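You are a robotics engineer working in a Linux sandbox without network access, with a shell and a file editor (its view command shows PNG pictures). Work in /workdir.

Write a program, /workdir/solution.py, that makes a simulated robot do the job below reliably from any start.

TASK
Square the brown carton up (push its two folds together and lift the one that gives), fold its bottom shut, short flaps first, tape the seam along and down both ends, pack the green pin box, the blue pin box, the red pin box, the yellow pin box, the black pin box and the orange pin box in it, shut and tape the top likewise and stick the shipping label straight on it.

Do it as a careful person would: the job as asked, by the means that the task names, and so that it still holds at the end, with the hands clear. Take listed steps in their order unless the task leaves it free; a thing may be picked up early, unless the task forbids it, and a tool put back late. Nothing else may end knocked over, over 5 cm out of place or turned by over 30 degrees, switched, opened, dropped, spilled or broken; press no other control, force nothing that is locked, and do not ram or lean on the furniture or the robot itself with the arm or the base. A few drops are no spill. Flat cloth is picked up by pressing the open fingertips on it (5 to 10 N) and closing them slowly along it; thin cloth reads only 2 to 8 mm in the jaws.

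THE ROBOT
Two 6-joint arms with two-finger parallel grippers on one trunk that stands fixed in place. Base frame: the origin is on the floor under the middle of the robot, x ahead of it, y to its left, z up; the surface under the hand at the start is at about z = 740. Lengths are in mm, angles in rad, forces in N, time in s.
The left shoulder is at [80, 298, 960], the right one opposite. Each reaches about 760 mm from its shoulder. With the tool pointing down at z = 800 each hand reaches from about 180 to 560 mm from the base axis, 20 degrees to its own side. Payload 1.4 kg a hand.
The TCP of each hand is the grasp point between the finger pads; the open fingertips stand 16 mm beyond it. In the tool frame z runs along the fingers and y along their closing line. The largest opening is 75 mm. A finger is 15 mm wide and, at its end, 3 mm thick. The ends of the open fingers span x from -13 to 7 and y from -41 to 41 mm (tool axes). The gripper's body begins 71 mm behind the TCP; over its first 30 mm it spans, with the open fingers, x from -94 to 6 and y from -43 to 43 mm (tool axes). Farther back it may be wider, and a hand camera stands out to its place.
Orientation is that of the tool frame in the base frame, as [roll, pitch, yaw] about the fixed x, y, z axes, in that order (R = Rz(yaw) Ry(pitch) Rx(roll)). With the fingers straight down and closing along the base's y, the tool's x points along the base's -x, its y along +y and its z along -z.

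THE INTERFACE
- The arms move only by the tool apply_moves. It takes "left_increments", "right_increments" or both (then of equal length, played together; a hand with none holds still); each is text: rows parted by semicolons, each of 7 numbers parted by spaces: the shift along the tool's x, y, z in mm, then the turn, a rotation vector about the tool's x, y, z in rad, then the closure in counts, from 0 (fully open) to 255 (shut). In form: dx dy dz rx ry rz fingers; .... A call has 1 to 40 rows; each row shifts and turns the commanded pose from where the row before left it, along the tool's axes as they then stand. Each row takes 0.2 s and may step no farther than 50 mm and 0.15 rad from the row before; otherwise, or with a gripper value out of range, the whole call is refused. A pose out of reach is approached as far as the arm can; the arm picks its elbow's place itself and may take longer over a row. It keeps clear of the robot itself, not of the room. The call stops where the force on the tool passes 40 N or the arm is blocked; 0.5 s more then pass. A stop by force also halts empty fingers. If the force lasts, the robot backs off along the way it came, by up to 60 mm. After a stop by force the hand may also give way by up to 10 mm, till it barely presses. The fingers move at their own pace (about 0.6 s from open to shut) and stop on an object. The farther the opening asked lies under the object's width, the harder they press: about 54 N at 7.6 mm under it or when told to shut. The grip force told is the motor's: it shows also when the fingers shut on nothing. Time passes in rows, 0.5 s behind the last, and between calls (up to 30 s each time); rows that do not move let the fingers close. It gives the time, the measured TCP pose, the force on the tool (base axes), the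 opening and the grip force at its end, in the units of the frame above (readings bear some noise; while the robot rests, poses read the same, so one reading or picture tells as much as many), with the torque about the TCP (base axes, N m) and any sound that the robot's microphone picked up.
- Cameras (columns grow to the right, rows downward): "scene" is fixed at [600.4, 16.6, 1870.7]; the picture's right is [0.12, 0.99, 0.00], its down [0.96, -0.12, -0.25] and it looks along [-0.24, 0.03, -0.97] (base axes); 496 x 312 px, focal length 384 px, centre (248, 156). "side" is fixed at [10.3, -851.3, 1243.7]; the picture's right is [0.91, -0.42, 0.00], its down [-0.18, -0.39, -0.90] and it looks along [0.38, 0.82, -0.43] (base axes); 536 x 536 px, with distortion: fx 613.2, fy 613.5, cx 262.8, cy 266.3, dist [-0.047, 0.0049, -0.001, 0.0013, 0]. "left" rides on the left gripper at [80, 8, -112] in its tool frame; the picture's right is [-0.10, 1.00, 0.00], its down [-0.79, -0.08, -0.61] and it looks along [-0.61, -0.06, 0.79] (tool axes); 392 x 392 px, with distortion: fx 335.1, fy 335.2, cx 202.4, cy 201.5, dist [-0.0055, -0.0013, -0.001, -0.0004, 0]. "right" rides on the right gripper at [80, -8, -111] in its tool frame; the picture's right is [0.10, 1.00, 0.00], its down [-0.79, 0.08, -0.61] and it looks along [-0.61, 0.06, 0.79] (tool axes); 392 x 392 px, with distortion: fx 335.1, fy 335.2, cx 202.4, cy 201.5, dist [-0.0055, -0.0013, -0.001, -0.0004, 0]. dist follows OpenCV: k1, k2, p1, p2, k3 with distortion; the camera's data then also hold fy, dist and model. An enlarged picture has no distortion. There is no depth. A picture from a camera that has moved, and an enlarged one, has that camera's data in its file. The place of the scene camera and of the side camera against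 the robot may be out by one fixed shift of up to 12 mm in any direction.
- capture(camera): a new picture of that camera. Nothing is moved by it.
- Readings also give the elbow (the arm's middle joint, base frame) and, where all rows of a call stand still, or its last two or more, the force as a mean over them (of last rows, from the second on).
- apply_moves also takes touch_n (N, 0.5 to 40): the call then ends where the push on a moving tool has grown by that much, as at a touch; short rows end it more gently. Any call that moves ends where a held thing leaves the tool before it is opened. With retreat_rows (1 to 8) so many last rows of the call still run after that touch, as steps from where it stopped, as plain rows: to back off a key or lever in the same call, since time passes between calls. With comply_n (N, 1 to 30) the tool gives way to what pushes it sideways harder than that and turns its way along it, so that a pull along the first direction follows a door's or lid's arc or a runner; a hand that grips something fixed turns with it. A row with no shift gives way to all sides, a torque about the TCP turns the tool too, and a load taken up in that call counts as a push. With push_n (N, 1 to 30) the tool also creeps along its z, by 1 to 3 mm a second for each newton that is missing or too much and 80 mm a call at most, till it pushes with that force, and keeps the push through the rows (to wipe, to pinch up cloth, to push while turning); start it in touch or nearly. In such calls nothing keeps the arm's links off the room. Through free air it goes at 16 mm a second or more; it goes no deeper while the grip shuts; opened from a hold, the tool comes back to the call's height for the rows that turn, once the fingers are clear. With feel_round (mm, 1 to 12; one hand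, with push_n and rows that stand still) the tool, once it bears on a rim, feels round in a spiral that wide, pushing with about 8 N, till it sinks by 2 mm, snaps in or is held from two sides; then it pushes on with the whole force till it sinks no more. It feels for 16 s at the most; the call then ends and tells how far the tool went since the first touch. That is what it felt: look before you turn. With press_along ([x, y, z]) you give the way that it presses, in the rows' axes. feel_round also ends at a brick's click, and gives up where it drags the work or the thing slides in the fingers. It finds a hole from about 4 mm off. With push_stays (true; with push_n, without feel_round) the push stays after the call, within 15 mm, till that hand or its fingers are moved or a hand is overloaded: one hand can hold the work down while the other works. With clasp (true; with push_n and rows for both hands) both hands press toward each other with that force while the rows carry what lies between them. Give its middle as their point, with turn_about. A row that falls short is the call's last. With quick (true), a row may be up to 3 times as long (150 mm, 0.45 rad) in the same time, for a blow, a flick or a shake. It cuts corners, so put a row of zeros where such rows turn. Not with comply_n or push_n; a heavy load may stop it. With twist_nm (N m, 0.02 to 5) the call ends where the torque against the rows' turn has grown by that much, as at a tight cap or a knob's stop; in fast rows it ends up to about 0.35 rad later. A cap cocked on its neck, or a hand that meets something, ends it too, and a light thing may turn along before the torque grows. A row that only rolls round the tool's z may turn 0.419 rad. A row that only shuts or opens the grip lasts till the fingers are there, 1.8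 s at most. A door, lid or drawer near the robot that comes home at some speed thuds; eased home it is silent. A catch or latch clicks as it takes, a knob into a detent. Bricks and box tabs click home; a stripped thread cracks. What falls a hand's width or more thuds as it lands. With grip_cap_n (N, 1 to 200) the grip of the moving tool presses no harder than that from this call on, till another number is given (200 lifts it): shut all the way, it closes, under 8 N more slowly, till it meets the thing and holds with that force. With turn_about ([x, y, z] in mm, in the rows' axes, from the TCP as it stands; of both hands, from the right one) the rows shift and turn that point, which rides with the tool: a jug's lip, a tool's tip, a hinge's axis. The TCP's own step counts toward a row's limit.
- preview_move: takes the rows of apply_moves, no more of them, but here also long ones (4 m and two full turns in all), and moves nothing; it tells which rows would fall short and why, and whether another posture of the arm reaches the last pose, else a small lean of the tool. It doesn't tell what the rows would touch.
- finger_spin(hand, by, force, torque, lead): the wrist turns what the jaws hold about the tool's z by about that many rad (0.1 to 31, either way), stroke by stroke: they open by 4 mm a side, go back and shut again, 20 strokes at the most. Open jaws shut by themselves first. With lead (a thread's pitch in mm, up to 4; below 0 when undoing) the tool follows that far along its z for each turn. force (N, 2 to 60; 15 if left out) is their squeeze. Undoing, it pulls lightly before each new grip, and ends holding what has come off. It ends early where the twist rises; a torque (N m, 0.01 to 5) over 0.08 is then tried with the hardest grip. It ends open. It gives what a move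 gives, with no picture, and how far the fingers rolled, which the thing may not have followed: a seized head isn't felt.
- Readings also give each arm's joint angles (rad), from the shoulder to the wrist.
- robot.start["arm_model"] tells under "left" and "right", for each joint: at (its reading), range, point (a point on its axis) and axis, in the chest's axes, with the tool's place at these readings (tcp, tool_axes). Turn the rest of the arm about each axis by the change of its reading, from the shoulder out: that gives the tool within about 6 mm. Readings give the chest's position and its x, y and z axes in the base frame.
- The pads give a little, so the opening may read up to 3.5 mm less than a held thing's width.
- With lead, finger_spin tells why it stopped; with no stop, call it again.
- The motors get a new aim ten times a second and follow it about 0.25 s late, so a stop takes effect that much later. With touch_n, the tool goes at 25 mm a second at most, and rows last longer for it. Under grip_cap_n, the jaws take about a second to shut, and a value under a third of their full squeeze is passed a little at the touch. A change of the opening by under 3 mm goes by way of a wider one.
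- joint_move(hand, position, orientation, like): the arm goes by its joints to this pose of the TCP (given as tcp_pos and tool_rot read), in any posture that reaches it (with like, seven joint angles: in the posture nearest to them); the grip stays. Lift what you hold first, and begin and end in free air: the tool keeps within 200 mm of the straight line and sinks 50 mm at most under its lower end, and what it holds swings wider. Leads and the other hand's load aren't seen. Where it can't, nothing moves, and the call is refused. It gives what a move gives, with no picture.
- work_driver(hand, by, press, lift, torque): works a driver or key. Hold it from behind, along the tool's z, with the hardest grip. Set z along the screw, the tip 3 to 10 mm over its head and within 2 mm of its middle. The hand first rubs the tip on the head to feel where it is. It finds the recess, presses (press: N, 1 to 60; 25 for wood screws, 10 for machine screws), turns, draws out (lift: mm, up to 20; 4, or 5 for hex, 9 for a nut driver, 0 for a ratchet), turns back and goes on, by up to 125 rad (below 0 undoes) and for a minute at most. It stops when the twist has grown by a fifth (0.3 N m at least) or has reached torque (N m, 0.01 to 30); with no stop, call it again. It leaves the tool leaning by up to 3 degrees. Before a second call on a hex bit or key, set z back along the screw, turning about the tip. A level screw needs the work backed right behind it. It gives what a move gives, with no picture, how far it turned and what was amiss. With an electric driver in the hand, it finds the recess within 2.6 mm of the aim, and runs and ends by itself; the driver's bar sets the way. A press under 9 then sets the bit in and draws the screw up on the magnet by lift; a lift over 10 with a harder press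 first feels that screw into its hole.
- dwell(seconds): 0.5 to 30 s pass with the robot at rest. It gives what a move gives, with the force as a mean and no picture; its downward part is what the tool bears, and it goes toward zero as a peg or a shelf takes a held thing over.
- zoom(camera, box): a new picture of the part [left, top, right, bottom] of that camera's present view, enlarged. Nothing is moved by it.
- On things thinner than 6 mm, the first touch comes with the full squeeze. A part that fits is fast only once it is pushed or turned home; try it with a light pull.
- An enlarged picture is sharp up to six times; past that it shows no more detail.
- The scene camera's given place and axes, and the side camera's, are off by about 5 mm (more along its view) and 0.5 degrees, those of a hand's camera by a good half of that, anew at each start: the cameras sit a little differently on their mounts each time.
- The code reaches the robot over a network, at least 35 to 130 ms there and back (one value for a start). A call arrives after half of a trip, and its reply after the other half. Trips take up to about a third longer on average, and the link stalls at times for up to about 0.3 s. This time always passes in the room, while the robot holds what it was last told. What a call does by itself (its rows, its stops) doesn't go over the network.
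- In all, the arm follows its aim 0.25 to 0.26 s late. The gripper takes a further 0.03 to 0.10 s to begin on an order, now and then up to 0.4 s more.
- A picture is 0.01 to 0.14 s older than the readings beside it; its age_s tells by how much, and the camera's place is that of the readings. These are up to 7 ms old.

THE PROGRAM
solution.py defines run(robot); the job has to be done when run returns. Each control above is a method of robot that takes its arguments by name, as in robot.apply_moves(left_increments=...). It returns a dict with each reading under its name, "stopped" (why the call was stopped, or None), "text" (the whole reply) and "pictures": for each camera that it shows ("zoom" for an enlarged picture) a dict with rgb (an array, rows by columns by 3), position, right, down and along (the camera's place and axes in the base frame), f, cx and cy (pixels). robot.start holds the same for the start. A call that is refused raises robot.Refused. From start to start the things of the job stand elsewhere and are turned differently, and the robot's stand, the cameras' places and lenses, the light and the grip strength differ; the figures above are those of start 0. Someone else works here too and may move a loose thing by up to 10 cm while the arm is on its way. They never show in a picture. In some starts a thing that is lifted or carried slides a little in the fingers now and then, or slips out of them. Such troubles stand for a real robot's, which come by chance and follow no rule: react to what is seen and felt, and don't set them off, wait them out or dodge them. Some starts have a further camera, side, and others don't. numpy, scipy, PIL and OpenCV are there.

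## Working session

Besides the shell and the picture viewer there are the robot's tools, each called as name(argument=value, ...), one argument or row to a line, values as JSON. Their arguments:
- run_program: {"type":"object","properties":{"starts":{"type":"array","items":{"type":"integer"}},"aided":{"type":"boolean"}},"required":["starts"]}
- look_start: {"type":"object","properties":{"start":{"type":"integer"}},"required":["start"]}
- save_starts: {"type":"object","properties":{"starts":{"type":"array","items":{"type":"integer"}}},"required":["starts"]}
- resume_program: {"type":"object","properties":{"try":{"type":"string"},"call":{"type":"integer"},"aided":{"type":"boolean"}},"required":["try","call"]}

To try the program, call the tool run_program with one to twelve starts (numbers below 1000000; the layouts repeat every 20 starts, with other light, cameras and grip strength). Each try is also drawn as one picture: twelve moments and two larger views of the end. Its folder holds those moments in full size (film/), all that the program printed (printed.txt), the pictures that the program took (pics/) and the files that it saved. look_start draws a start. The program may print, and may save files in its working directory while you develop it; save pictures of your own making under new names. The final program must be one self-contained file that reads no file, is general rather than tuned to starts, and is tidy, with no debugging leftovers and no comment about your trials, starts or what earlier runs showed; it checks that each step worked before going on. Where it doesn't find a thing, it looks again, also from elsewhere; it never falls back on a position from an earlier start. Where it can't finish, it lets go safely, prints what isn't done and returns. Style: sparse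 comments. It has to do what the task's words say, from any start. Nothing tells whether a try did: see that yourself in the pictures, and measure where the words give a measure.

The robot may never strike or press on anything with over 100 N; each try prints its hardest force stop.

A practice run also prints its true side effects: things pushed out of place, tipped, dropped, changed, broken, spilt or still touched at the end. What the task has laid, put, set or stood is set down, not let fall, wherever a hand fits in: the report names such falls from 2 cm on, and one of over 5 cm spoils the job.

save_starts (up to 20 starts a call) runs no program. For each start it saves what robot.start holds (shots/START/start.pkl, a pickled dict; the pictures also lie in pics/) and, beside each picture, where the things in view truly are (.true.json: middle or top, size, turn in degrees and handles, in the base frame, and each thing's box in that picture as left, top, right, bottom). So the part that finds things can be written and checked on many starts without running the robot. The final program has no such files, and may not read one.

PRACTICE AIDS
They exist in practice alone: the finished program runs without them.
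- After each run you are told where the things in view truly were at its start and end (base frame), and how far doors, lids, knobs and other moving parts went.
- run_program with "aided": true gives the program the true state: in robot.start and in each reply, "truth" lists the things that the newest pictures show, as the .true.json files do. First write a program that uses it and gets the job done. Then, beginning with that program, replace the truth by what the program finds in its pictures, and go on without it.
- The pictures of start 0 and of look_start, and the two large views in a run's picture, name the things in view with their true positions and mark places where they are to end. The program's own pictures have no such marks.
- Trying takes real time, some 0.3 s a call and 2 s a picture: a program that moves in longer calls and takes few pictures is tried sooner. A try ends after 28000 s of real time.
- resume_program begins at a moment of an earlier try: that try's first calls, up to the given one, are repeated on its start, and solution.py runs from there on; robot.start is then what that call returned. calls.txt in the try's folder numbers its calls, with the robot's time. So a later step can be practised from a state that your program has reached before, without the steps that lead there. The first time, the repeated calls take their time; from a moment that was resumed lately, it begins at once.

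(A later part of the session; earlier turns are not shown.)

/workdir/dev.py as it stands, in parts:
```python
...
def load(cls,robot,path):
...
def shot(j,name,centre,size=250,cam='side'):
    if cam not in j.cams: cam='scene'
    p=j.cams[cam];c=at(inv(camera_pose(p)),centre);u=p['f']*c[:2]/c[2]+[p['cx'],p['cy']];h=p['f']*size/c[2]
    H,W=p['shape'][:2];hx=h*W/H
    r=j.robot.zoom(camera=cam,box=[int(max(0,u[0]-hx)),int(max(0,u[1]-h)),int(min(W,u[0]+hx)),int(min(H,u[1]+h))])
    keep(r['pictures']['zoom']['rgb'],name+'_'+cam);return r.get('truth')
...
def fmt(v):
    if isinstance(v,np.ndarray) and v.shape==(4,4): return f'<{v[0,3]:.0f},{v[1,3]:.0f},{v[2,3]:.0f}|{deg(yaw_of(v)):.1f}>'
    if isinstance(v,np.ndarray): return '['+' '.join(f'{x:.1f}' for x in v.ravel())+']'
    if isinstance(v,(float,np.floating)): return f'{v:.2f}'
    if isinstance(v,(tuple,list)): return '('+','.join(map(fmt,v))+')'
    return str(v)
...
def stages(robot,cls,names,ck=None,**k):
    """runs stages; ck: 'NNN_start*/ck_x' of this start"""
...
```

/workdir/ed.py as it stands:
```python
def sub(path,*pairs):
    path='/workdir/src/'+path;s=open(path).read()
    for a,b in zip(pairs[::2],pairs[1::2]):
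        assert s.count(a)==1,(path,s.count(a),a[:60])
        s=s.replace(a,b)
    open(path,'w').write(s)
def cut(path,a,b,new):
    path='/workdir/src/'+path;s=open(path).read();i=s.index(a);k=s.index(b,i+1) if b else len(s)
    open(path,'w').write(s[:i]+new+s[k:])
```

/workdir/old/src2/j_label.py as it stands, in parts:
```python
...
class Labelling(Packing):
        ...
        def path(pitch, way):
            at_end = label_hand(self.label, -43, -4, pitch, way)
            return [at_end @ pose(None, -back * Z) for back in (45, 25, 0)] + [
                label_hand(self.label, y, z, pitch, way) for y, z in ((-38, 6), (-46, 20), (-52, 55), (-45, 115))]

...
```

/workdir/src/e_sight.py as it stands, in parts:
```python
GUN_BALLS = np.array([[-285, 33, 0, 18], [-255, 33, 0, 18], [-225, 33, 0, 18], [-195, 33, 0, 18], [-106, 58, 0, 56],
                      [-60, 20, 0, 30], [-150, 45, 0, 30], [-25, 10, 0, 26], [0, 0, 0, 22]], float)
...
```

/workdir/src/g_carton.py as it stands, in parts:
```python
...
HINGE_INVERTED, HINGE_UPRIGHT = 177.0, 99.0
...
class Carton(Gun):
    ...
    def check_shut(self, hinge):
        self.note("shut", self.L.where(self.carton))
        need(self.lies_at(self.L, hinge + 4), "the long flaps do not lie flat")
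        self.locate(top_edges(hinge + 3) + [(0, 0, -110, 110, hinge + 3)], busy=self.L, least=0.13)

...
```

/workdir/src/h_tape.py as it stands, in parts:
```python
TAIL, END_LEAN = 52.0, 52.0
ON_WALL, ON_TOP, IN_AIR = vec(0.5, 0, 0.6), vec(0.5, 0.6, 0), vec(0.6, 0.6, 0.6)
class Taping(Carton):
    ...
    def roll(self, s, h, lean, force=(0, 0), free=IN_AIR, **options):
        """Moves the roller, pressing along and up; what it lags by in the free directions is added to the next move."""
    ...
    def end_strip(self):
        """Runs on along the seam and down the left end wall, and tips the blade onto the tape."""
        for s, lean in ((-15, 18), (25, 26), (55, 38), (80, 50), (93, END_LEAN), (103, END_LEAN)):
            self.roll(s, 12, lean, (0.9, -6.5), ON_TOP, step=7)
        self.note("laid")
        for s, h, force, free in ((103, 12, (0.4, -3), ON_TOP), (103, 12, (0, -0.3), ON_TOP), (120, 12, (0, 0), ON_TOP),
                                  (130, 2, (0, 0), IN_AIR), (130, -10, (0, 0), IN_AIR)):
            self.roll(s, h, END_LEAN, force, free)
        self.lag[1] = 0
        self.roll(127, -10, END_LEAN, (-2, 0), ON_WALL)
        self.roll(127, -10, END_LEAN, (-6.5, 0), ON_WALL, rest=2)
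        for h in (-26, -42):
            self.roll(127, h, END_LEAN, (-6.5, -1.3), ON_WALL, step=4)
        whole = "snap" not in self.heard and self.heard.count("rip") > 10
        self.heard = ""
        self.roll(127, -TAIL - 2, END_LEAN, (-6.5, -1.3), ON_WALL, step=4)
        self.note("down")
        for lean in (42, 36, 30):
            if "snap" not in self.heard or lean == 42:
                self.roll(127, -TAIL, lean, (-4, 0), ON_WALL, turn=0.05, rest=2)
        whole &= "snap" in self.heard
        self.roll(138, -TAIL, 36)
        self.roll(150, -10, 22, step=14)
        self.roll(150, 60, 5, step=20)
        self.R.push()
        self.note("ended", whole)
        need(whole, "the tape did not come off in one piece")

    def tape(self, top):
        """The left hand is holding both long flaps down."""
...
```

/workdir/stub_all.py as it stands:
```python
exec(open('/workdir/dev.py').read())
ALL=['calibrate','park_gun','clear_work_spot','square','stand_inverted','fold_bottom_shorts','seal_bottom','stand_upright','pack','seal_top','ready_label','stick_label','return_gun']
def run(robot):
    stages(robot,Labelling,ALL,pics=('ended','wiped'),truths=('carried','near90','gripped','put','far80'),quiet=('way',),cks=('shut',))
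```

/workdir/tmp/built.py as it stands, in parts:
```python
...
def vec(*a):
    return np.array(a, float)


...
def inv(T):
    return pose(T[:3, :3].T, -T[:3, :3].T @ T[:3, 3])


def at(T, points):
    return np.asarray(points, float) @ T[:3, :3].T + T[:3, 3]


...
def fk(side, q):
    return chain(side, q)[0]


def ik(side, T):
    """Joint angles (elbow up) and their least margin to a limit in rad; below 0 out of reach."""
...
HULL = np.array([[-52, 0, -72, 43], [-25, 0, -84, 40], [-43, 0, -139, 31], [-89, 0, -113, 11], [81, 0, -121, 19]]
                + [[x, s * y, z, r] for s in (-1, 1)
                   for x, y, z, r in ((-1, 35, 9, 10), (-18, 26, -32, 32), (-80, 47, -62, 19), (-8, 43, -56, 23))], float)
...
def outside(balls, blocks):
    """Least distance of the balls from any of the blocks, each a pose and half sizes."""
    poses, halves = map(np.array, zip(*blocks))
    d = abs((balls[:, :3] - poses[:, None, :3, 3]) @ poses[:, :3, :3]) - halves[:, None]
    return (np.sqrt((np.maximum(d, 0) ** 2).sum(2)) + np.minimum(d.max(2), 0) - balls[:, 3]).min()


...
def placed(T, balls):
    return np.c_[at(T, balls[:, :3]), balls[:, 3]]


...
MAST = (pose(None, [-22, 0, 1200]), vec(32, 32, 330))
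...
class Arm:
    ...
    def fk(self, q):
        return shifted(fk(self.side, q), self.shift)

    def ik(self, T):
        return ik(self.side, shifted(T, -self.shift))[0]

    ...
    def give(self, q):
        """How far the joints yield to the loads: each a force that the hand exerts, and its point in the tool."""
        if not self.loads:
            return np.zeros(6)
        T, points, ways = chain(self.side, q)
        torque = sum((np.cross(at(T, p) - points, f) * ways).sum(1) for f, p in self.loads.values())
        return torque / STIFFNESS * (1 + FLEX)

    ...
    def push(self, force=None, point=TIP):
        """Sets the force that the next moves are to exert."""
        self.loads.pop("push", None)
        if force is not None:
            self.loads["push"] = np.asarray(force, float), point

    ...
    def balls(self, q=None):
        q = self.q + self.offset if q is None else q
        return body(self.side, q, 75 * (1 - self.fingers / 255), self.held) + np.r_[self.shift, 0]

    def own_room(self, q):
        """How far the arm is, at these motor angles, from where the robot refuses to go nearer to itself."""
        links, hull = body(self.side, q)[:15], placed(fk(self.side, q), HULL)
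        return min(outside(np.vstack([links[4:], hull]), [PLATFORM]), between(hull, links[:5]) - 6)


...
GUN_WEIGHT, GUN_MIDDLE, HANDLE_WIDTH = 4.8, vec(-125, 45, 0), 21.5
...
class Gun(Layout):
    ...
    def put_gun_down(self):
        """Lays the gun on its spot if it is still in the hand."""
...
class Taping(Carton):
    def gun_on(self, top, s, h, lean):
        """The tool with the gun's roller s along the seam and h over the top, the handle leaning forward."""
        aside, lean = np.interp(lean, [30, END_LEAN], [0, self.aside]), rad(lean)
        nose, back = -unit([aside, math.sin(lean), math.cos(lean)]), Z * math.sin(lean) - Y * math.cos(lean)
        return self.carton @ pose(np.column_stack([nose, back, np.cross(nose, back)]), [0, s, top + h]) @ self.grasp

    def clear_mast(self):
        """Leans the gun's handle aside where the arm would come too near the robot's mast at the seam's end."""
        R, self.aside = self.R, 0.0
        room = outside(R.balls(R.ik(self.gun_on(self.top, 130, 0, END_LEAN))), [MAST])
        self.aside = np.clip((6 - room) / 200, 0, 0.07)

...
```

```bash
cd /workdir && cat src/f_gun.py; cat dev.py 2>/dev/null | head -120
```

```text
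GUN_WEIGHT, GUN_MIDDLE, HANDLE_WIDTH = 4.8, vec(-125, 45, 0), 21.5


def gun_grasp(tilt, way, back=0.0):
    """The tool in the gun's frame; way is +1 with the camera toward the nose, -1 toward the handle's end."""
    return pose(axes(ry(-rad(tilt)) @ -Z, way * X), [-188 + 2 * way - back, 33.3, -2])


PLAIN_GRASPS = [gun_grasp(tilt, -1) for tilt in (25, 16, 35)]
SLIDING_GRASPS = [gun_grasp(tilt, -1, 18 - 1.3 * tilt) for tilt in (0, -8, -16)]


def outline(frame, x0, x1, y0, y1, z=15.0):
    """Points along the sides of an oblong, as balls."""
    corners = [(x0, y0), (x1, y0), (x1, y1), (x0, y1), (x0, y0)]
    points = np.vstack([np.linspace(a, b, 12) for a, b in zip(corners, corners[1:])])
    return placed(frame, np.c_[points, np.tile([z, 0], (len(points), 1))])


class Layout(Sight):
    """Chooses where on the table each step is done."""

    def inside_table(self, points):
        x, y, _ = at(inv(self.table), points).T
        return min(x.min() + 335, y.min() + 535, 550 - y.max())

    def from_boxes(self, balls):
        return outside(balls, [b for name in COLOURS for b in self.blocks.get(name, [])] + [MAST])

    def squaring_spot(self, slack=0.0):
        """Where the flat carton should lie, with room for the hands at its folds."""
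        here = self.carton

        def worth(F, _):
            fold = np.vstack([outline(F, -128, 128, 60, 112), outline(F, -20, 60, 112, 135)])
            right = at(F, -286 * Y)
            lacks = [self.from_boxes(outline(F, -128, 128, -272, 112)) - 25, self.from_boxes(fold) - 42,
                     outside(outline(F, -128, 128, -272, 112, 5), self.blocks["leaflet"]) - 8,
                     F[0, 3] - 305, right[0] - np.interp(right[1], [-450, -300], [345, 305]), (440 - F[0, 3]) / 2,
                     self.inside_table(at(F, [[-40, -110, 0], [-40, 110, 0]])), (F[0, 3] - F[1, 3] - 275) / 3]
            far, turn = gap_between(F, here)
            return np.minimum(lacks, 0).sum() - 0.05 * far - 10 * turn - slack * (F is not here)

        return best_of([here] + [level(here[0, 3] + x, here[1, 3] + y, TABLE, yaw_of(here) * k) for k in (1, 0.5, 0)
                                 for x in range(-40, 101, 10) for y in range(-90, 21, 10)], worth)[0]

    def plan_spots(self):
        """Where the carton is shut and taped (the gun must clear the mast), turned over, and packed."""
        foot = self.leaflet[0, 3]
        x = np.clip(380, foot - 230, foot - 134)
        y, yaw = (np.interp(x, [337, 355, 380, 420], a) for a in ([-160, -145, -110, -80], [26, 30.5, 37, 46]))
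        self.work_spot = level(x, y, TABLE, rad(yaw))
        self.taping_grasp = gun_grasp(np.interp(x, [337, 380], [8, 20]), 1)
        self.standing_spot = level(np.clip(335, foot - 243, foot - 150), -40, TABLE)
        x = np.clip(330, foot - 220, foot - 150)
        self.middle_spot = level(x, -40, TABLE)
        self.turning_spot = level(np.clip(355, foot - 220, foot - 127), -40, TABLE)
        across = math.sqrt(438 ** 2 - (x - 60) ** 2)
        self.packing_spot = level(x, 300 - across, TABLE, math.atan2(x - 60, across))

    def parking_spot(self, flat):
        """A place for the gun, out of the way and turned so that the hand can take it either way round."""
        things = self.things(("table", "gun")) + flat_blocks(flat)
        fold = [block(flat, -40, 70, -300, -270, 0, 200)]
        carton = [block(self.work_spot, -83, 83, -113, 113, 0, 200)]

        def worth(G, floor):
            balls = placed(G, GUN_PLAN)
            values = [(outside(balls, things) - 4) / 25, outside(balls, fold) / 25, outside(balls, carton) / 130,
                      (self.inside_table(at(G, [GUN_MIDDLE])) - 10) / 60]
            bonus = 0.1 * np.minimum(values, 1.5).sum()
            if min(1, *values) + bonus > floor:
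                values.append(outside(self.R.balls(self.R.ik(G @ self.taping_grasp)), carton) / 80)
            for grasps, turns, weight in (([self.taping_grasp], [0], 1.3), (PLAIN_GRASPS, [0], 1.3),
                                          ([self.taping_grasp], [-0.12, 0.12], 1.8)):
                if min(1, *values) + bonus > floor:
                    places = [G @ pose(rz(turn), GUN_MIDDLE) @ pose(None, -GUN_MIDDLE) for turn in turns]
                    values.append(weight * self.grasp_for(places, grasps, (floor - bonus) / weight)[1])
            return min(1, *values) + bonus

        options = [level(*self.on_table(x, y), TABLE + 29, rad(yaw)) @ pose(None, -GUN_MIDDLE)
                   for x in range(-320, 70, 20) for y in range(-520, -190, 20) for yaw in range(-135, 136, 10)]
        return best_of([G for G in options if self.R.margin(G @ self.taping_grasp) > 0.05], worth)[0]

    def handy_spot(self, G, shifts):
        """The place, these shifts from G, where the hand has most room over the gun's handle."""
        things = self.things(("table", "gun"))

        def worth(place, floor):
            cost = gap_between(G, place)[0] / 200
            room = (outside(placed(place, GUN_PLAN), things) + 2) / 15
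            return min(0.8, room, self.grasp_for([place], PLAIN_GRASPS, floor + cost)[1]) - cost

        self.R.fingers = counts(50)
        return best_of([G @ pose(None, [a, b, 0]) for a in shifts for b in (0, -12, 12)], worth)[0]

    def grasp_for(self, places, grasps, floor=-math.inf):
        return best_of(grasps, lambda H, best: self.ease(self.R, [shifted(G @ H, h * Z) for G in places for h in (0, 80)],
                                                         ("arm", "gun", "table"), max(best, floor)))


class Gun(Layout):
    @property
    def gun_taken(self):
        return self.gun is not None and "gun" not in self.blocks

    def look_for_gun(self):
        middle = at(self.gun, [-140, 45, 0])
        self.park(self.R)
        self.set_gun(self.seek("tape gun", find_gun, middle, (230, 230), [self.scene_view(middle, 280)]))

    def grip_gun(self, grasps, bound_for=()):
        R = self.R
        looked_twice = False
        for _ in range(4):
            R.fingers = counts(50)
            H, ease = self.grasp_for([self.gun, *bound_for], grasps)
            need(ease > 0 or H is not self.taping_grasp, "the hand has no room over the tape gun")
            T, middle = self.gun @ H, at(self.gun, [-140, 45, 0])
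            self.travel({R: shifted(T, 80 * Z)})
            self.move({R: shifted(T, 50 * Z)})
            self.settle(R)
            view, before = self.scene_view(middle, 280), self.gun
            self.note("above", ease, gun_stays(view, before), view)
            if gun_stays(view, before) or looked_twice:
                break
            self.look_for_gun()
            looked_twice = gap_between(before, self.gun)[0] < 8
        if self.gun_home is None:
            self.gun_home = self.gun
        need(not self.move({R: T}, step=15, touch_n=18), "the hand met something over the tape gun")
        self.settle(R, tries=2)
        self.grip(R, 0, grip_cap_n=200)
        need(self.holds(R, HANDLE_WIDTH), "the tape gun's handle was missed")
        return H

    def slide_gun(self):
        """Shifts the gun away from the robot, whose own body is in the hand's way."""
        R = self.R
        H = self.grip_gun(SLIDING_GRASPS)
        G = self.handy_spot(self.gun, (25, 35, 45, 55))
        R.push(2 * G[:3, 0])
        self.move({R: G @ H}, step=8, rest=2)
        R.push()
        self.let_go_gun(G, H)

    def take_gun(self, grasps, bound_for=()):
        R = self.R
        self.look_for_gun()
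        R.fingers = counts(50)
        if grasps is PLAIN_GRASPS and self.grasp_for([self.gun], grasps)[1] < min(
                0.4, self.grasp_for([self.gun], SLIDING_GRASPS)[1]):
            self.slide_gun()
            self.look_for_gun()
        H = self.grasp = self.grip_gun(grasps, bound_for)
        R.held, R.loads["weight"] = placed(inv(H), GUN_BALLS), (GUN_WEIGHT * Z, at(inv(H), GUN_MIDDLE))
        del self.blocks["gun"]
        self.move({R: shifted(self.gun @ H, 70 * Z)}, step=15)
        need(self.holds(R, HANDLE_WIDTH), "the tape gun slipped from the fingers")

    def lay_gun(self, G):
        R, T = self.R, G @ self.grasp
        self.travel({R: shifted(T, 70 * Z)})
        self.move({R: shifted(T, 25 * Z)})
        self.settle(R)
        self.move({R: T}, step=8)
        R.loads, R.held = {}, None
        self.let_go_gun(G, self.grasp)

    def let_go_gun(self, G, H):
        self.move({self.R: G @ H}, rest=2)
        self.set_gun(G)
        self.grip(self.R, 50)
        self.move({self.R: shifted(G @ H, 80 * Z)})

    def put_gun_down(self):
        """Lays the gun on its spot if it is still in the hand."""
        R = self.R
        for _ in range(3):
            if self.gun_taken and self.holds(R, HANDLE_WIDTH):
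                succeeds(self.lay_gun, self.gun_spot)
        if self.gun_taken:
            self.set_gun(level(*at(R.now @ inv(self.grasp), GUN_MIDDLE)[:2], TABLE + 29) @ pose(None, -GUN_MIDDLE))
            super().withdraw(R)

    def withdraw(self, *arms):
        R = self.R
        if R in arms and self.gun_taken:
            R.push()
            self.rise(R, 50)
            self.put_gun_down()
        super().withdraw(*arms)

    def move_gun(self, G):
        def step(_):
            self.take_gun(PLAIN_GRASPS, [G])
            self.lay_gun(G)
            self.look_for_gun()
            far, turn = gap_between(self.gun @ pose(None, GUN_MIDDLE), G @ pose(None, GUN_MIDDLE))
            self.note("gun", far, deg(turn))
            need(far < 20 and turn < 0.2, "the tape gun does not lie where it should")

        self.persist(step, 4)

    def ready_gun(self):
        """Lays the gun on its spot anew if the hand has too little room where it lies."""
        self.look_for_gun()
        self.R.fingers = counts(50)
        here, there = (self.grasp_for([G], [self.taping_grasp])[1] for G in (self.gun, self.gun_spot))
        if here < min(0.35, there - 0.1):
            self.move_gun(self.gun_spot)

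    def park_gun(self):
        self.plan_spots()
        self.gun_spot = self.parking_spot(self.squaring_spot(6))
        self.move_gun(self.gun_spot)
# development harness: exec'd by the experiment solution.py
import glob as _g, pickle, time, os, sys, traceback
for _f in sorted(_g.glob('/workdir/src/*.py')): exec(compile(open(_f).read(),_f,'exec'))
from PIL import Image
np.set_printoptions(precision=1,suppress=True,linewidth=200)
_log=open('log.txt','a') if '/runs/' in os.getcwd() else sys.stdout
def log(*a):
    print(*a,file=_log,flush=True)
class Counting:
    def __init__(s,robot,n=0):
        s.r=robot;s.n=n;s.start=robot.start;s.Refused=robot.Refused;s.t=robot.start.get('t',0);s.truth={};s.pics=0;s.note(robot.start)
    def note(s,r):
        s.last=r.get('truth') or []
        for t in s.last: s.truth[t['name']+(str([round(v/60) for v in t['centre']]) if t['name']=='pin box' else '')]=t
    def __getattr__(s,k):
        f=getattr(s.r,k)
        def g(**kw):
            s.n+=1
            r=f(**kw)
            s.t=r.get('t',s.t)
            if 'truth' in r: s.note(r)
            if r.get('stopped'): log('   STOP',s.n,r['stopped'][:70],r.get('left_force'),r.get('right_force'))
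            h=[l for l in r['text'].split('\n') if l.startswith('heard') and set(l[7:].split(', '))!={'rip'}]
            if h: log('   SOUND',s.n,h)
            if 'short by' in r.get('text',''): log('   TEXT',s.n,[l for l in r['text'].split('\n') if 'short by' in l][0][:200])
            return r
        return g
def plain(v):
    if isinstance(v,View): return ('VIEW',{**v.__dict__,'blurred':{},'flutes':None})
    if isinstance(v,list): return [plain(x) for x in v]
    if isinstance(v,dict): return {k:plain(x) for k,x in v.items()}
    return v
def unplain(v):
    if isinstance(v,tuple) and len(v)==2 and isinstance(v[0],str) and v[0]=='VIEW':
        o=View.__new__(View);o.__dict__.update(v[1],blurred={},flutes=None);return o
    if isinstance(v,list): return [unplain(x) for x in v]
    if isinstance(v,dict): return {k:unplain(x) for k,x in v.items()}
    return v
def save(j,name):
    d=plain({k:v for k,v in j.__dict__.items() if k not in('robot','L','R','reply')})
    pickle.dump((j.robot.n,d,j.L.__dict__,j.R.__dict__,j.robot.truth),open(f'ck_{name}.pkl','wb'));log('CHECKPOINT',name,'call',j.robot.n,'t',j.robot.t)
def load(cls,robot,path):
    n,d,l,r,truth=pickle.load(open('/workdir/runs/'+path+'.pkl','rb'))
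    j=cls.__new__(cls);j.carried=None;j.lid_seen=True;j.crowded=j.faint=False;j.taping_grasp=gun_grasp(20,1);j.__dict__.update(unplain(d))
    if robot is not None: j.robot=Counting(robot,n);j.reply=robot.start;j.robot.truth=truth
    else: j.truth=truth
    j.L=Arm.__new__(Arm);j.L.__dict__.update(l);j.R=Arm.__new__(Arm);j.R.__dict__.update(r)
    if 'table' not in d:
        for a in (j.L,j.R): j.scene.hide(a.balls(a.home))
        j.table=find_table(j.scene,j.leaflet)
    return j
_k=[0]
def keep(rgb,name):
    _k[0]+=1;Image.fromarray(rgb).save(f's{_k[0]:02d}_{name}.png')
def shot(j,name,centre,size=250,cam='side'):
    if cam not in j.cams: cam='scene'
    p=j.cams[cam];c=at(inv(camera_pose(p)),centre);u=p['f']*c[:2]/c[2]+[p['cx'],p['cy']];h=p['f']*size/c[2]
    H,W=p['shape'][:2];hx=h*W/H
    r=j.robot.zoom(camera=cam,box=[int(max(0,u[0]-hx)),int(max(0,u[1]-h)),int(min(W,u[0]+hx)),int(min(H,u[1]+h))])
    keep(r['pictures']['zoom']['rgb'],name+'_'+cam);return r.get('truth')
def cams_of(robot): return {c:{**{k:v for k,v in p.items() if k!='rgb'},'shape':p['rgb'].shape} for c,p in robot.start['pictures'].items()}
def state(j,tag='',arms=None):
    log(tag,'n',j.robot.n,*[f"| {a.name[0]} now {a.now[:3,3]} aim-now {a.aim[:3,3]-a.now[:3,3]} dr {deg(rotvec(a.aim[:3,:3]@a.now[:3,:3].T))} F {a.force} gap {a.gap}" for a in arms or (j.L,j.R)])
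def brief(T):
    s=[]
    for t in T or []:
        n=t['name'].replace('brown carton','C')
        if 'now' in t and (abs(t['now'])<3 or abs(t['now']-90)<(2 if 'wall' in n else 4)): continue
        if 'now' in t: s.append(f"{''.join(w[0] for w in n.split()[1:])}={t['now']:.0f}" if 'wall' not in n else f"{n.split()[1]}W={t['now']:.0f}")
        elif n in('C','red tape gun'): s.append(f"{n[-3:]}{[int(v) for v in t['centre']]} yaw{t['yaw']:.0f} tilt{t['tilt']}")
    return ' '.join(sorted(s))
def fresh(robot,cls):
    j=cls(Counting(robot));j.cams=cams_of(robot);return j
def tget(T,name):
    return next((t for t in T or [] if t['name']==name or t['name']=='brown carton '+name),None)
def mg(arm,Ts): return np.round([arm.margin(T) for T in Ts],2).tolist()
def look2(j,n,c,size=220):
    T=shot(j,n,vec(*c),size);T2=j.robot.capture(camera='scene').get('truth') or [];T=list({t['name']:t for t in (T or [])+T2}.values());log(n,brief(T));return T
class Fake:
    def __init__(s,k): s.start=pickle.load(open(f'/workdir/shots/{k}/start.pkl','rb'))
def lay(cls,k):
    j=cls(Fake(k));j.__dict__.update(pickle.load(open(f'/workdir/tmp/lay{k}.pkl','rb')));return j
def plot(j,extra=(),title='',sc=.3):
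    im=np.full((int(800*sc),int(1400*sc),3),255,np.uint8)
    px=lambda P:np.int32(np.c_[(750-P[:,1])*sc*1.0-10,(820-P[:,0])*sc])
    def draw(b,c):
        T,h=b;P=at(T,np.array([[sx*h[0],sy*h[1],0] for sx,sy in((1,1),(1,-1),(-1,-1),(-1,1))]));cv2.polylines(im,[px(P)],True,c,1,cv2.LINE_AA)
    draw(block(j.table,-345,135,-570,570,0,0),(180,150,100));draw(PLATFORM,(128,128,128))
    for n,bs in j.blocks.items():
        if n not in('table','wall'):
            for b in bs[n=='leaflet':]: draw(b,(0,0,0))
    for bs,c in extra:
        for b in bs: draw(b,c)
    cv2.putText(im,title,(3,12),0,.4,(0,0,200),1,cv2.LINE_AA);return Image.fromarray(im)
def fmt(v):
    if isinstance(v,np.ndarray) and v.shape==(4,4): return f'<{v[0,3]:.0f},{v[1,3]:.0f},{v[2,3]:.0f}|{deg(yaw_of(v)):.1f}>'
    if isinstance(v,np.ndarray): return '['+' '.join(f'{x:.1f}' for x in v.ravel())+']'
    if isinstance(v,(float,np.floating)): return f'{v:.2f}'
    if isinstance(v,(tuple,list)): return '('+','.join(map(fmt,v))+')'
    return str(v)
def drawn(view,edges,C):
    im=view.rgb.copy()
    for x0,x1,y0,y1,z,*_ in edges:
        p=(view.pixels(at(C,[[x0,y0,z],[x1,y1,z]]))*8).astype(int)
        for a in p: cv2.circle(im,tuple(map(int,a)),16,(0,0,255),-1,cv2.LINE_AA,3)
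    return im
def devcls(cls,pics=(),truths=(),quiet=(),cks=()):
    class Dev(cls):
        def note(s,tag,*a):
            extra=''
            if tag=='tumbled':
                pickle.dump((plain(a[-1]),a[0],a[3],s.robot.last),open(f't_{s.robot.n}.pkl','wb'));a=a[:-1]
                extra=' '.join(f"box{[int(v) for v in t['centre']]}t{t['tilt']}y{t['yaw']:.0f}" for t in s.robot.last if t['name']=='pin box' and np.linalg.norm(np.subtract(t['centre'][:2],a[3][:2]))<60)
            elif a and isinstance(a[-1],list) and isinstance(a[-2],View):
                pickle.dump((plain(a[-2]),a[-1],a[-3],s.carton,s.robot.last),open(f'v_{s.robot.n}.pkl','wb'))
                if tag in pics or '*' in pics: keep(drawn(a[-2],a[-1],a[-3]),tag)
                if tag=='locate' and max(a[1])<.3 and a[0]==0: keep(drawn(a[-2],a[-1],a[-3]),tag)
                a=a[:-2]+('from',s.carton);extra=brief(s.robot.last)
            elif a and isinstance(a[-1],View):
                pickle.dump((plain(a[-1]),s.L.__dict__,s.R.__dict__,getattr(s,'grasp',None),s.boxes,s.robot.last),open(f'h_{tag}_{s.robot.n}.pkl','wb'));a=a[:-1]
```

```bash
cd /workdir && cat > tmp/q.py <<'E'
exec(open('/workdir/dev.py').read())
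np.set_printoptions(precision=2)
for ck,top in (('076_start164/ck_shut179',HINGE_INVERTED+3),('076_start164/ck_shut277',HINGE_INVERTED+3),('076_start164/ck_shut730',HINGE_UPRIGHT+3),('076_start164/ck_shut828',HINGE_UPRIGHT+3),('076_start164/ck_shut927',HINGE_UPRIGHT+3)):
    j=load(Labelling,None,ck);R=j.R
    j.top=top;j.aside=0;j.grasp=j.taping_grasp;H=j.grasp
    R.held, R.loads["weight"] = placed(inv(H), GUN_BALLS), (GUN_WEIGHT * Z, at(inv(H), GUN_MIDDLE))
    j.clear_mast()
    print(ck,fmt(j.carton),fmt(j.work_spot),'aside',j.aside,'off',R.offset)
    for s,h,lean,f in ((-15,12,18,(.9,-6.5)),(25,12,26,(.9,-6.5)),(55,12,38,(.9,-6.5)),(80,12,50,(.9,-6.5)),(103,12,52,(.9,-6.5)),(130,-10,52,(0,0)),(127,-10,52,(-6.5,0)),(127,-26,52,(-6.5,-1.3)),(127,-54,52,(-6.5,-1.3)),(127,-52,42,(-4,0)),(127,-52,36,(-4,0)),(127,-52,30,(-4,0))):
        R.push(j.carton[:3,:3]@vec(0,*f),inv(H)[:3,3])
        T=j.gun_on(top,s,h,lean);q=R.ik(T);m=q-R.offset+R.give(q)
        print('  ',s,h,lean,q,m,round(R.own_room(m)),round(outside(R.balls(q),[MAST])),round(outside(placed(fk(1,m),HULL),[MAST])),fk(1,m)[:3,3])
E
python3 tmp/q.py
```

```text
076_start164/ck_shut179 <335,-156,740|23.2> <337,-160,740|26.0> aside 0.0 off [-0.    0.    0.    0.09 -0.02 -0.03]
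   -15 12 18 [ 0.79 -0.83  2.41  0.14  2.   -0.26] [ 0.8  -0.83  2.41  0.08  2.   -0.2 ] 117 190 204 [ 316.22 -147.03 1131.4 ]
   25 12 26 [ 1.17 -0.65  2.38  0.02  2.39 -0.32] [ 1.18 -0.65  2.38 -0.06  2.39 -0.25] 134 125 139 [ 288.71  -83.53 1129.14]
   55 12 38 [ 1.4  -0.37  2.32 -0.15  2.64 -0.46] [ 1.41 -0.37  2.32 -0.26  2.64 -0.37] 160 69 85 [ 260.77  -19.51 1115.76]
   80 12 50 [ 1.52 -0.09  2.23 -0.31  2.79 -0.63] [ 1.53 -0.1   2.22 -0.44  2.78 -0.53] 158 41 57 [ 236.83   34.93 1093.4 ]
   103 12 52 [ 1.56  0.02  2.15 -0.31  2.83 -0.64] [ 1.57  0.01  2.14 -0.45  2.82 -0.54] 155 31 46 [ 225.32   61.13 1088.48]
   130 -10 52 [ 1.59  0.14  2.1  -0.36  2.86 -0.61] [ 1.6   0.12  2.07 -0.46  2.9  -0.63] 151 21 44 [ 218.33   70.45 1078.21]
   127 -10 52 [ 1.59  0.13  2.11 -0.36  2.85 -0.62] [ 1.57  0.11  2.11 -0.33  3.02 -0.74] 159 22 50 [ 229.45   32.51 1069.59]
   127 -26 52 [ 1.59  0.16  2.15 -0.43  2.85 -0.62] [ 1.57  0.15  2.15 -0.41  3.01 -0.72] 139 22 50 [ 229.43   34.48 1049.68]
   127 -54 52 [ 1.59  0.22  2.2  -0.54  2.85 -0.62] [ 1.57  0.21  2.21 -0.52  3.01 -0.72] 110 22 50 [ 229.43   34.24 1020.42]
   127 -52 42 [ 1.55  0.04  2.27 -0.43  2.79 -0.45] [ 1.54  0.02  2.26 -0.45  2.91 -0.53] 124 34 56 [ 237.67   21.8  1048.35]
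   127 -52 36 [ 1.52 -0.06  2.31 -0.38  2.75 -0.35] [ 1.51 -0.08  2.3  -0.4   2.87 -0.44] 129 42 65 [ 245.15    5.99 1058.25]
   127 -52 30 [ 1.48 -0.17  2.36 -0.33  2.7  -0.27] [ 1.47 -0.19  2.35 -0.36  2.82 -0.35] 132 51 74 [ 252.98  -10.29 1066.62]
076_start164/ck_shut277 <344,-155,740|32.4> <337,-160,740|26.0> aside 0.0468249019315158 off [-0.    0.    0.    0.09 -0.02 -0.03]
   -15 12 18 [ 0.58 -0.84  2.41  0.13  1.63 -0.31] [ 0.59 -0.84  2.42  0.08  1.63 -0.25] 123 215 229 [ 323.78 -148.36 1128.49]
   25 12 26 [ 1.06 -0.76  2.43  0.05  2.13 -0.38] [ 1.07 -0.76  2.43 -0.02  2.12 -0.31] 125 147 158 [ 286.89  -90.03 1127.81]
   55 12 38 [ 1.39 -0.51  2.4  -0.11  2.48 -0.51] [ 1.4  -0.51  2.4  -0.22  2.47 -0.42] 142 76 89 [ 251.85  -29.02 1116.45]
   80 12 50 [ 1.55 -0.22  2.32 -0.26  2.68 -0.64] [ 1.55 -0.23  2.32 -0.39  2.67 -0.54] 162 33 48 [ 223.46   24.51 1094.58]
   103 12 52 [ 1.6  -0.11  2.24 -0.27  2.74 -0.64] [ 1.61 -0.11  2.24 -0.4   2.73 -0.54] 159 18 33 [ 208.48   49.26 1089.62]
   130 -10 52 [ 1.64  0.01  2.21 -0.33  2.78 -0.61] [ 1.65 -0.01  2.19 -0.43  2.83 -0.62] 154 4 20 [ 199.38   57.59 1079.64]
   127 -10 52 [ 1.64  0.    2.22 -0.33  2.77 -0.61] [ 1.62 -0.02  2.22 -0.31  2.93 -0.74] 146 5 31 [ 214.16   20.91 1069.87]
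   127 -26 52 [ 1.64  0.03  2.26 -0.4   2.77 -0.61] [ 1.62  0.02  2.27 -0.39  2.92 -0.71] 142 5 31 [ 213.86   22.79 1049.91]
   127 -54 52 [ 1.64  0.09  2.33 -0.53  2.77 -0.61] [ 1.62  0.08  2.34 -0.51  2.92 -0.71] 113 5 31 [ 213.88   22.52 1020.64]
   127 -52 42 [ 1.59 -0.1   2.4  -0.44  2.69 -0.48] [ 1.58 -0.12  2.39 -0.48  2.81 -0.57] 126 21 42 [ 221.65   10.55 1049.52]
   127 -52 36 [ 1.56 -0.22  2.45 -0.4   2.64 -0.41] [ 1.54 -0.24  2.44 -0.44  2.75 -0.49] 130 31 52 [ 229.61   -4.8  1060.05]
   127 -52 30 [ 1.51 -0.34  2.5  -0.36  2.57 -0.34] [ 1.5  -0.35  2.49 -0.41  2.69 -0.42] 131 44 64 [ 238.03  -20.67 1069.41]
076_start164/ck_shut730 <341,-161,740|28.1> <337,-160,740|26.0> aside 0.0 off [-0.    0.    0.    0.09 -0.02 -0.03]
   -15 12 18 [ 0.65 -0.9   2.74 -0.13  1.77 -0.29] [ 0.65 -0.9   2.74 -0.18  1.77 -0.23] 88 208 221 [ 320.69 -154.07 1051.65]
   25 12 26 [ 1.1  -0.72  2.72 -0.27  2.24 -0.36] [ 1.11 -0.72  2.72 -0.35  2.23 -0.29] 98 140 152 [ 288.41  -92.94 1051.  ]
   55 12 38 [ 1.4  -0.37  2.65 -0.51  2.55 -0.5 ] [ 1.4  -0.37  2.65 -0.62  2.55 -0.41] 98 73 87 [ 255.24  -30.83 1038.92]
   80 12 50 [ 1.55 -0.03  2.54 -0.72  2.73 -0.67] [ 1.55 -0.03  2.53 -0.85  2.72 -0.57] 81 34 49 [ 226.6    22.02 1016.83]
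   103 12 52 [ 1.59  0.09  2.44 -0.72  2.78 -0.69] [ 1.6   0.08  2.44 -0.86  2.77 -0.58] 77 20 35 [ 212.8    47.22 1011.91]
   130 -10 52 [ 1.63  0.23  2.38 -0.77  2.81 -0.66] [ 1.64  0.21  2.36 -0.88  2.86 -0.67] 71 7 24 [204.38  58.7  998.57]
   127 -10 52 [ 1.63  0.23  2.39 -0.78  2.81 -0.66] [ 1.61  0.21  2.4  -0.76  2.97 -0.78] 77 9 34 [217.8   18.38 986.49]
   127 -26 52 [ 1.63  0.28  2.41 -0.85  2.81 -0.66] [ 1.61  0.27  2.42 -0.84  2.96 -0.76] 58 9 34 [217.66  19.28 967.37]
   127 -54 52 [ 1.63  0.38  2.43 -0.98  2.81 -0.66] [ 1.61  0.38  2.45 -0.96  2.96 -0.76] 29 9 34 [217.69  18.4  938.62]
   127 -52 42 [ 1.58  0.18  2.53 -0.87  2.74 -0.49] [ 1.57  0.17  2.53 -0.9   2.86 -0.57] 43 25 46 [227.33   9.27 966.96]
   127 -52 36 [ 1.54  0.06  2.59 -0.82  2.69 -0.4 ] [ 1.53  0.05  2.59 -0.85  2.81 -0.48] 48 35 57 [236.19  -5.46 977.19]
   127 -52 30 [ 1.49 -0.06  2.65 -0.77  2.63 -0.31] [ 1.48 -0.08  2.65 -0.81  2.75 -0.39] 52 47 68 [245.51 -20.57 986.1 ]
076_start164/ck_shut828 <339,-172,740|29.5> <337,-160,740|26.0> aside 0.025803539459085412 off [-0.    0.    0.    0.09 -0.02 -0.03]
   -15 12 18 [ 0.56 -0.95  2.75 -0.09  1.66 -0.31] [ 0.57 -0.95  2.75 -0.13  1.66 -0.25] 83 217 231 [ 318.95 -165.17 1050.73]
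   25 12 26 [ 1.07 -0.8   2.75 -0.22  2.18 -0.37] [ 1.08 -0.8   2.75 -0.29  2.18 -0.3 ] 87 148 160 [ 285.29 -104.77 1050.61]
   55 12 38 [ 1.39 -0.45  2.69 -0.46  2.53 -0.5 ] [ 1.4  -0.45  2.68 -0.57  2.52 -0.41] 99 77 90 [ 252.18  -42.19 1039.02]
   80 12 50 [ 1.55 -0.08  2.57 -0.65  2.72 -0.64] [ 1.56 -0.09  2.56 -0.79  2.71 -0.54] 83 32 48 [ 224.52   12.03 1016.83]
   103 12 52 [ 1.6   0.03  2.47 -0.65  2.77 -0.65] [ 1.61  0.03  2.47 -0.79  2.76 -0.54] 79 18 33 [ 210.44   37.34 1011.8 ]
   130 -10 52 [ 1.64  0.18  2.41 -0.7   2.81 -0.61] [ 1.64  0.16  2.39 -0.8   2.86 -0.62] 72 5 21 [201.78  47.55 998.25]
   127 -10 52 [ 1.64  0.17  2.42 -0.71  2.81 -0.62] [ 1.62  0.16  2.43 -0.69  2.97 -0.74] 78 7 32 [215.21   7.28 987.26]
   127 -26 52 [ 1.64  0.23  2.44 -0.79  2.81 -0.62] [ 1.62  0.22  2.46 -0.77  2.96 -0.72] 59 7 32 [215.03   8.35 968.12]
   127 -54 52 [ 1.64  0.33  2.47 -0.92  2.81 -0.62] [ 1.62  0.33  2.49 -0.9   2.96 -0.72] 30 7 32 [215.08   7.4  939.39]
   127 -52 42 [ 1.59  0.12  2.58 -0.84  2.73 -0.47] [ 1.58  0.11  2.58 -0.87  2.85 -0.55] 44 22 43 [223.48  -2.41 966.97]
   127 -52 36 [ 1.55 -0.01  2.65 -0.8   2.68 -0.39] [ 1.54 -0.02  2.65 -0.84  2.8  -0.48] 48 32 53 [231.55 -17.4  977.08]
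   127 -52 30 [ 1.51 -0.13  2.71 -0.76  2.62 -0.31] [ 1.5  -0.15  2.71 -0.81  2.74 -0.4 ] 52 45 65 [240.08 -32.77 985.99]
076_start164/ck_shut927 <339,-172,740|29.3> <337,-160,740|26.0> aside 0.02213578601295737 off [-0.    0.    0.    0.09 -0.02 -0.03]
   -15 12 18 [ 0.57 -0.95  2.75 -0.09  1.67 -0.3 ] [ 0.57 -0.95  2.75 -0.14  1.67 -0.25] 83 216 230 [ 319.09 -164.97 1050.8 ]
   25 12 26 [ 1.07 -0.8   2.75 -0.22  2.19 -0.37] [ 1.08 -0.8   2.75 -0.29  2.18 -0.3 ] 88 148 159 [ 285.62 -104.47 1050.65]
   55 12 38 [ 1.39 -0.44  2.69 -0.47  2.53 -0.5 ] [ 1.4  -0.45  2.68 -0.58  2.53 -0.41] 99 77 90 [ 252.49  -41.95 1039.01]
   80 12 50 [ 1.55 -0.08  2.57 -0.66  2.72 -0.65] [ 1.56 -0.09  2.56 -0.79  2.71 -0.54] 82 33 48 [ 224.68   12.09 1016.83]
   103 12 52 [ 1.6   0.04  2.48 -0.66  2.77 -0.65] [ 1.61  0.03  2.47 -0.8   2.76 -0.54] 79 18 33 [ 210.63   37.39 1011.82]
   130 -10 52 [ 1.64  0.18  2.41 -0.71  2.81 -0.62] [ 1.64  0.16  2.39 -0.82  2.86 -0.63] 72 5 21 [201.99  47.77 998.21]
   127 -10 52 [ 1.64  0.18  2.42 -0.72  2.81 -0.62] [ 1.62  0.17  2.43 -0.7   2.97 -0.74] 77 7 32 [215.38   7.48 987.11]
   127 -26 52 [ 1.64  0.23  2.44 -0.8   2.81 -0.62] [ 1.62  0.23  2.46 -0.78  2.96 -0.72] 59 7 32 [215.21   8.53 967.99]
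   127 -54 52 [ 1.64  0.34  2.47 -0.93  2.81 -0.62] [ 1.62  0.33  2.49 -0.91  2.96 -0.72] 30 7 32 [215.26   7.58 939.27]
   127 -52 42 [ 1.59  0.12  2.58 -0.85  2.74 -0.47] [ 1.58  0.11  2.58 -0.88  2.85 -0.56] 44 22 43 [223.85  -2.12 966.92]
   127 -52 36 [ 1.55 -0.    2.65 -0.81  2.68 -0.39] [ 1.54 -0.01  2.64 -0.84  2.8  -0.48] 48 32 53 [232.03 -17.05 977.05]
   127 -52 30 [ 1.51 -0.13  2.71 -0.76  2.62 -0.31] [ 1.49 -0.14  2.71 -0.81  2.74 -0.4 ] 52 45 66 [240.68 -32.38 985.97]
```

```bash
cd /workdir && cat > tmp/e.py <<'E'
import sys;sys.path.insert(0,'.')
from ed import *
sub('h_tape.py',
'(130, 2, (0, 0), IN_AIR), (130, -10, (0, 0), IN_AIR)):','(130, 2, (0, 0), IN_AIR), (130, -13, (0, 0), IN_AIR)):',
'''        self.roll(127, -10, END_LEAN, (-2, 0), ON_WALL)
        self.roll(127, -10, END_LEAN, (-6.5, 0), ON_WALL, rest=2)
        for h in (-26, -42):''',
'''        self.roll(127, -15, END_LEAN, (-2, -0.5), ON_WALL)
        self.lag[2] = min(self.lag[2], 0)
        # A hard push near the edge would lift the roller back over it.
        self.roll(127, -18, END_LEAN, (-6.5, -1), ON_WALL, rest=2)
        for h in (-30, -42):''')
E
python3 tmp/e.py && sed -n '/^def stages/,$p' dev.py; cat > solution.py <<'E'
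exec(open('/workdir/stub_all.py').read())
def tp(j):
    j.check_shut(HINGE_INVERTED); j.tape(HINGE_INVERTED+3); j.put_gun_down()
    shot(j,'end',j.carton[:3,3]+150*Z,200,'scene')
def run(robot): stages(robot,Labelling,[tp],'076_start164/ck_shut179',quiet=('way',))
E
grep -n '"shut"' src/*.py; grep -n "CHECKPOINT shut" -A4 runs/076_start164/log.txt | cut -c1-120 | head -20
```

```text
def stages(robot,cls,names,ck=None,**k):
    """runs stages; ck: 'NNN_start*/ck_x' of this start"""
    D=devcls(cls,**k)
    j=load(D,robot,ck) if ck else fresh(robot,D)
    try:
        for n in names:
            n,*a=n if isinstance(n,tuple) else (n,)
            if callable(n): n(j,*a);n=n.__name__
            else: getattr(j,n)(*a)
            save(j,n+''.join(map(str,a)))
    except Failed as e: log('GAVE UP in',n,e);j.note('failed','end')
    except Exception: log(traceback.format_exc()[-900:])
    return j
src/g_carton.py:699:        self.note("shut", self.L.where(self.carton))
51:CHECKPOINT shut179 call 179 t 316.5
52-316s #179 shut [1.9 42.6 183.4] 
53-320s #181 locate 0 (0.30) 0.00 <324,-152,740|24.4> from <335,-156,740|23.2> C[253, -195, 869] yaw-65 tilt90 backW=92 
54-329s #186 above 1.00 False 
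55-344s #192 above 1.00 False 
--
114:CHECKPOINT shut277 call 277 t 502.9
115-503s #277 shut [-1.9 53.1 183.4] 
116-508s #279 locate 0 (0.20) 0.00 <355,-149,740|32.6> from <344,-155,740|32.4> C[287, -198, 869] yaw-57 tilt90 backW=92
117-517s #284 above 1.00 False 
118-532s #290 above 1.00 False 
--
273:CHECKPOINT shut730 call 730 t 1237.2
274-1237s #730 shut [-0.9 79.9 104.3] 
275-1242s #732 locate 0 (0.32) 0.00 <337,-168,740|29.6> from <341,-161,740|28.1> C[412, -137, 790] yaw-60 tilt90 backW=9
276-1251s #737 above 1.00 False 
277-1268s #745 above 1.00 False 
--
338:CHECKPOINT shut828 call 828 t 1420.7
339-1421s #828 shut [-6.8 100.2 104.2] 
```

resume_program(
  try="076_start164",
  call=179,
  aided=true,
)

```text
start 164: the program ran to its end; ended at 451 s after 75 calls; force stops 0; side effects: none; picture: runs/078_start164/film.png
truly, at the start (base frame, mm): brown carton middle [304.0, -27.0, 742.0], turned -82.0 degrees; pin box middle [208.0, 188.0, 755.0], turned 95.0 degrees; brown carton inside top [262.0, -33.0, 823.0], turned -82.0 degrees; pin box middle [288.0, 354.0, 755.0], turned 60.0 degrees; pin box middle [316.0, 188.0, 755.0], turned 138.0 degrees; pin box middle [529.0, 259.0, 755.0], turned -24.0 degrees; pin box middle [435.0, 201.0, 755.0], turned -101.0 degrees; pin box middle [562.0, 366.0, 755.0], turned -151.0 degrees; shipping label middle [413.0, -562.0, 815.0], turned -109.0 degrees; brown carton left wall middle [300.0, 3.0, 748.0], turned to 2.0 degrees (shut 90.0, open 0.0); brown carton left bottom flap middle [215.0, -9.0, 748.0], turned to 0.0 degrees (shut 90.0, open 0.0); brown carton front bottom flap middle [216.0, -39.0, 742.0], turned to 0.0 degrees (shut 90.0, open 0.0); brown carton left top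 flap middle [384.0, 15.0, 748.0], turned to 0.0 degrees (shut 90.0, open 0.0); brown carton front top flap middle [392.0, -15.0, 742.0], turned to 0.0 degrees (shut 90.0, open 0.0); brown carton back wall middle [326.0, -185.0, 751.0], turned to 178.0 degrees (shut 90.0, open 0.0); brown carton back bottom flap middle [238.0, -198.0, 751.0], turned to 0.0 degrees (shut 90.0, open 0.0)
truly, at the end (base frame, mm): brown carton middle [272.0, -205.0, 869.0], turned -59.0 degrees; pin box middle [208.0, 188.0, 755.0], turned 95.0 degrees; brown carton inside top [342.0, -162.0, 911.0], turned -59.0 degrees; pin box middle [288.0, 354.0, 755.0], turned 60.0 degrees; pin box middle [316.0, 188.0, 755.0], turned 138.0 degrees; pin box middle [529.0, 259.0, 755.0], turned -24.0 degrees; pin box middle [435.0, 201.0, 755.0], turned -101.0 degrees; pin box middle [562.0, 366.0, 755.0], turned -151.0 degrees; shipping label middle [413.0, -562.0, 815.0], turned -109.0 degrees; red tape gun middle [182.0, -568.0, 769.0], turned -5.0 degrees; label feeder middle [438.0, -571.0, 777.0], turned -109.0 degrees; brown carton front top flap middle [272.0, -204.0, 780.0], turned to 1.4 degrees (shut 90.0, open 0.0); brown carton right wall middle [401.0, -261.0, 869.0], turned to 87.6 degrees (shut 90.0, open 0.0); brown carton right top flap middle [401.0, -261.0, 784.0], turned to 0.0 degrees (shut 90.0, open 0.0); brown carton right bottom flap middle [382.0, -225.0, 909.0], turned to 95.4 degrees (shut 90.0, open 0.0); brown carton front bottom flap middle [306.0, -184.0, 917.0], turned to 90.4 degrees (shut 90.0, open 0.0)
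truly, parts that move: brown carton left wall turns from 90 (shut) to 0 (open) degrees: 2 at the start, 2 to 99.6 on the way, 87.6 at the end; brown carton left bottom flap turns from 90 (shut) to 0 (open) degrees: 0 at the start, 0 to 172 on the way, 94.6 at the end; brown carton front bottom flap turns from 90 (shut) to 0 (open) degrees: 0 at the start, -7.7 to 90.4 on the way, 90.4 at the end; brown carton left top flap turns from 90 (shut) to 0 (open) degrees: 0 at the start, 0 to 0 on the way, 0 at the end; brown carton front top flap turns from 90 (shut) to 0 (open) degrees: 0 at the start, -1.3 to 2.3 on the way, 1.4 at the end; brown carton back wall turns from 90 (shut) to 0 (open) degrees: 178 at the start, 45 to 178 on the way, 92.4 at the end; brown carton back bottom flap turns from 90 (shut) to 0 (open) degrees: 0 at the start, -22.6 to 90.5 on the way, 90.4 at the end; brown carton right bottom flap turns from 90 (shut) to 0 (open) degrees: -0 at the start, -0 to 171.2 on the way, 95.4 at the end
```

```bash
cd /workdir && tail -32 runs/078_start164/log.txt | cut -c1-140; ls runs/078_start164
```

```text
383s #214 roll -104 15 [0.8 -103.4 13.7] [-2.1 0.9 4.9] 3 
384s #215 roll -104 12 [-1.3 -104.3 12.5] [-1.5 1.1 0.0] 3 
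385s #216 roll -104 12 [-0.6 -102.9 12.2] [-1.2 0.4 0.0] 4 
387s #217 roll -80 12 [2.5 -79.4 13.0] [-2.5 0.1 0.0] 5 
388s #218 roll -55 12 [1.2 -52.7 12.7] [-3.1 -1.3 0.0] 6 
388s #218 started 0.00 
390s #219 clasp (90,1.10,1.30,0) 1.00 
398s #223 roll -15 12 [-1.1 -8.6 10.9] [-2.5 -5.2 0.0] 8 
400s #224 roll 25 12 [1.9 29.6 11.8] [-3.4 -7.9 0.0] 9 
403s #225 roll 55 12 [-1.1 49.9 10.8] [-2.9 -4.8 0.0] 10 
405s #226 roll 80 12 [-3.5 69.6 10.3] [-1.1 1.4 0.0] 11 
407s #227 roll 93 12 [-1.0 89.8 9.9] [-0.6 3.3 0.0] 12 
408s #228 roll 103 12 [-0.3 103.2 10.4] [-0.4 3.2 0.0] 13 
408s #228 laid 
409s #229 roll 103 12 [-1.6 102.4 10.3] [0.4 3.6 0.0] 13 
410s #230 roll 103 12 [-2.0 101.6 10.5] [1.4 4.4 0.0] 13 
411s #231 roll 120 12 [-0.6 116.3 10.1] [1.7 6.7 0.0] 13 
412s #232 roll 130 2 [-0.1 127.9 0.5] [1.7 7.9 0.9] 13 
413s #233 roll 130 -13 [2.1 135.8 -9.2] [0.5 4.5 -1.4] 13 
414s #234 roll 127 -15 [-2.4 128.8 -21.9] [1.7 0.0 2.8] 13 
416s #235 roll 127 -18 [-5.5 128.1 -28.9] [4.5 0.0 6.5] 14 
417s #236 roll 127 -30 [-3.2 122.2 -25.2] [6.0 0.0 3.7] 14 
418s #237 roll 127 -42 [-1.9 122.6 -38.4] [7.0 0.0 1.5] 15 
420s #238 roll 127 -54.00 [-1.0 121.7 -50.9] [7.5 0.0 -0.3] 1 
420s #238 down 
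   SOUND 239 ['heard: snap']
422s #239 roll 127 -52.00 [2.8 119.6 -52.6] [6.1 0.0 0.0] 1 
423s #240 roll 138 -52.00 [3.1 134.8 -56.5] [4.3 1.9 2.7] 1 
425s #241 roll 150 -10 [1.2 150.1 -14.7] [3.5 1.9 5.5] 1 
427s #242 roll 150 60 [4.3 154.8 60.3] [0.9 -1.0 5.4] 1 
427s #242 ended True 
CHECKPOINT tp call 254 t 450.4
calls.txt
ck_tp.pkl
film
film.png
h_above_186.pkl
h_above_192.pkl
log.txt
pics
printed.txt
s01_end_scene.png
solution.py
v_181.pkl
```

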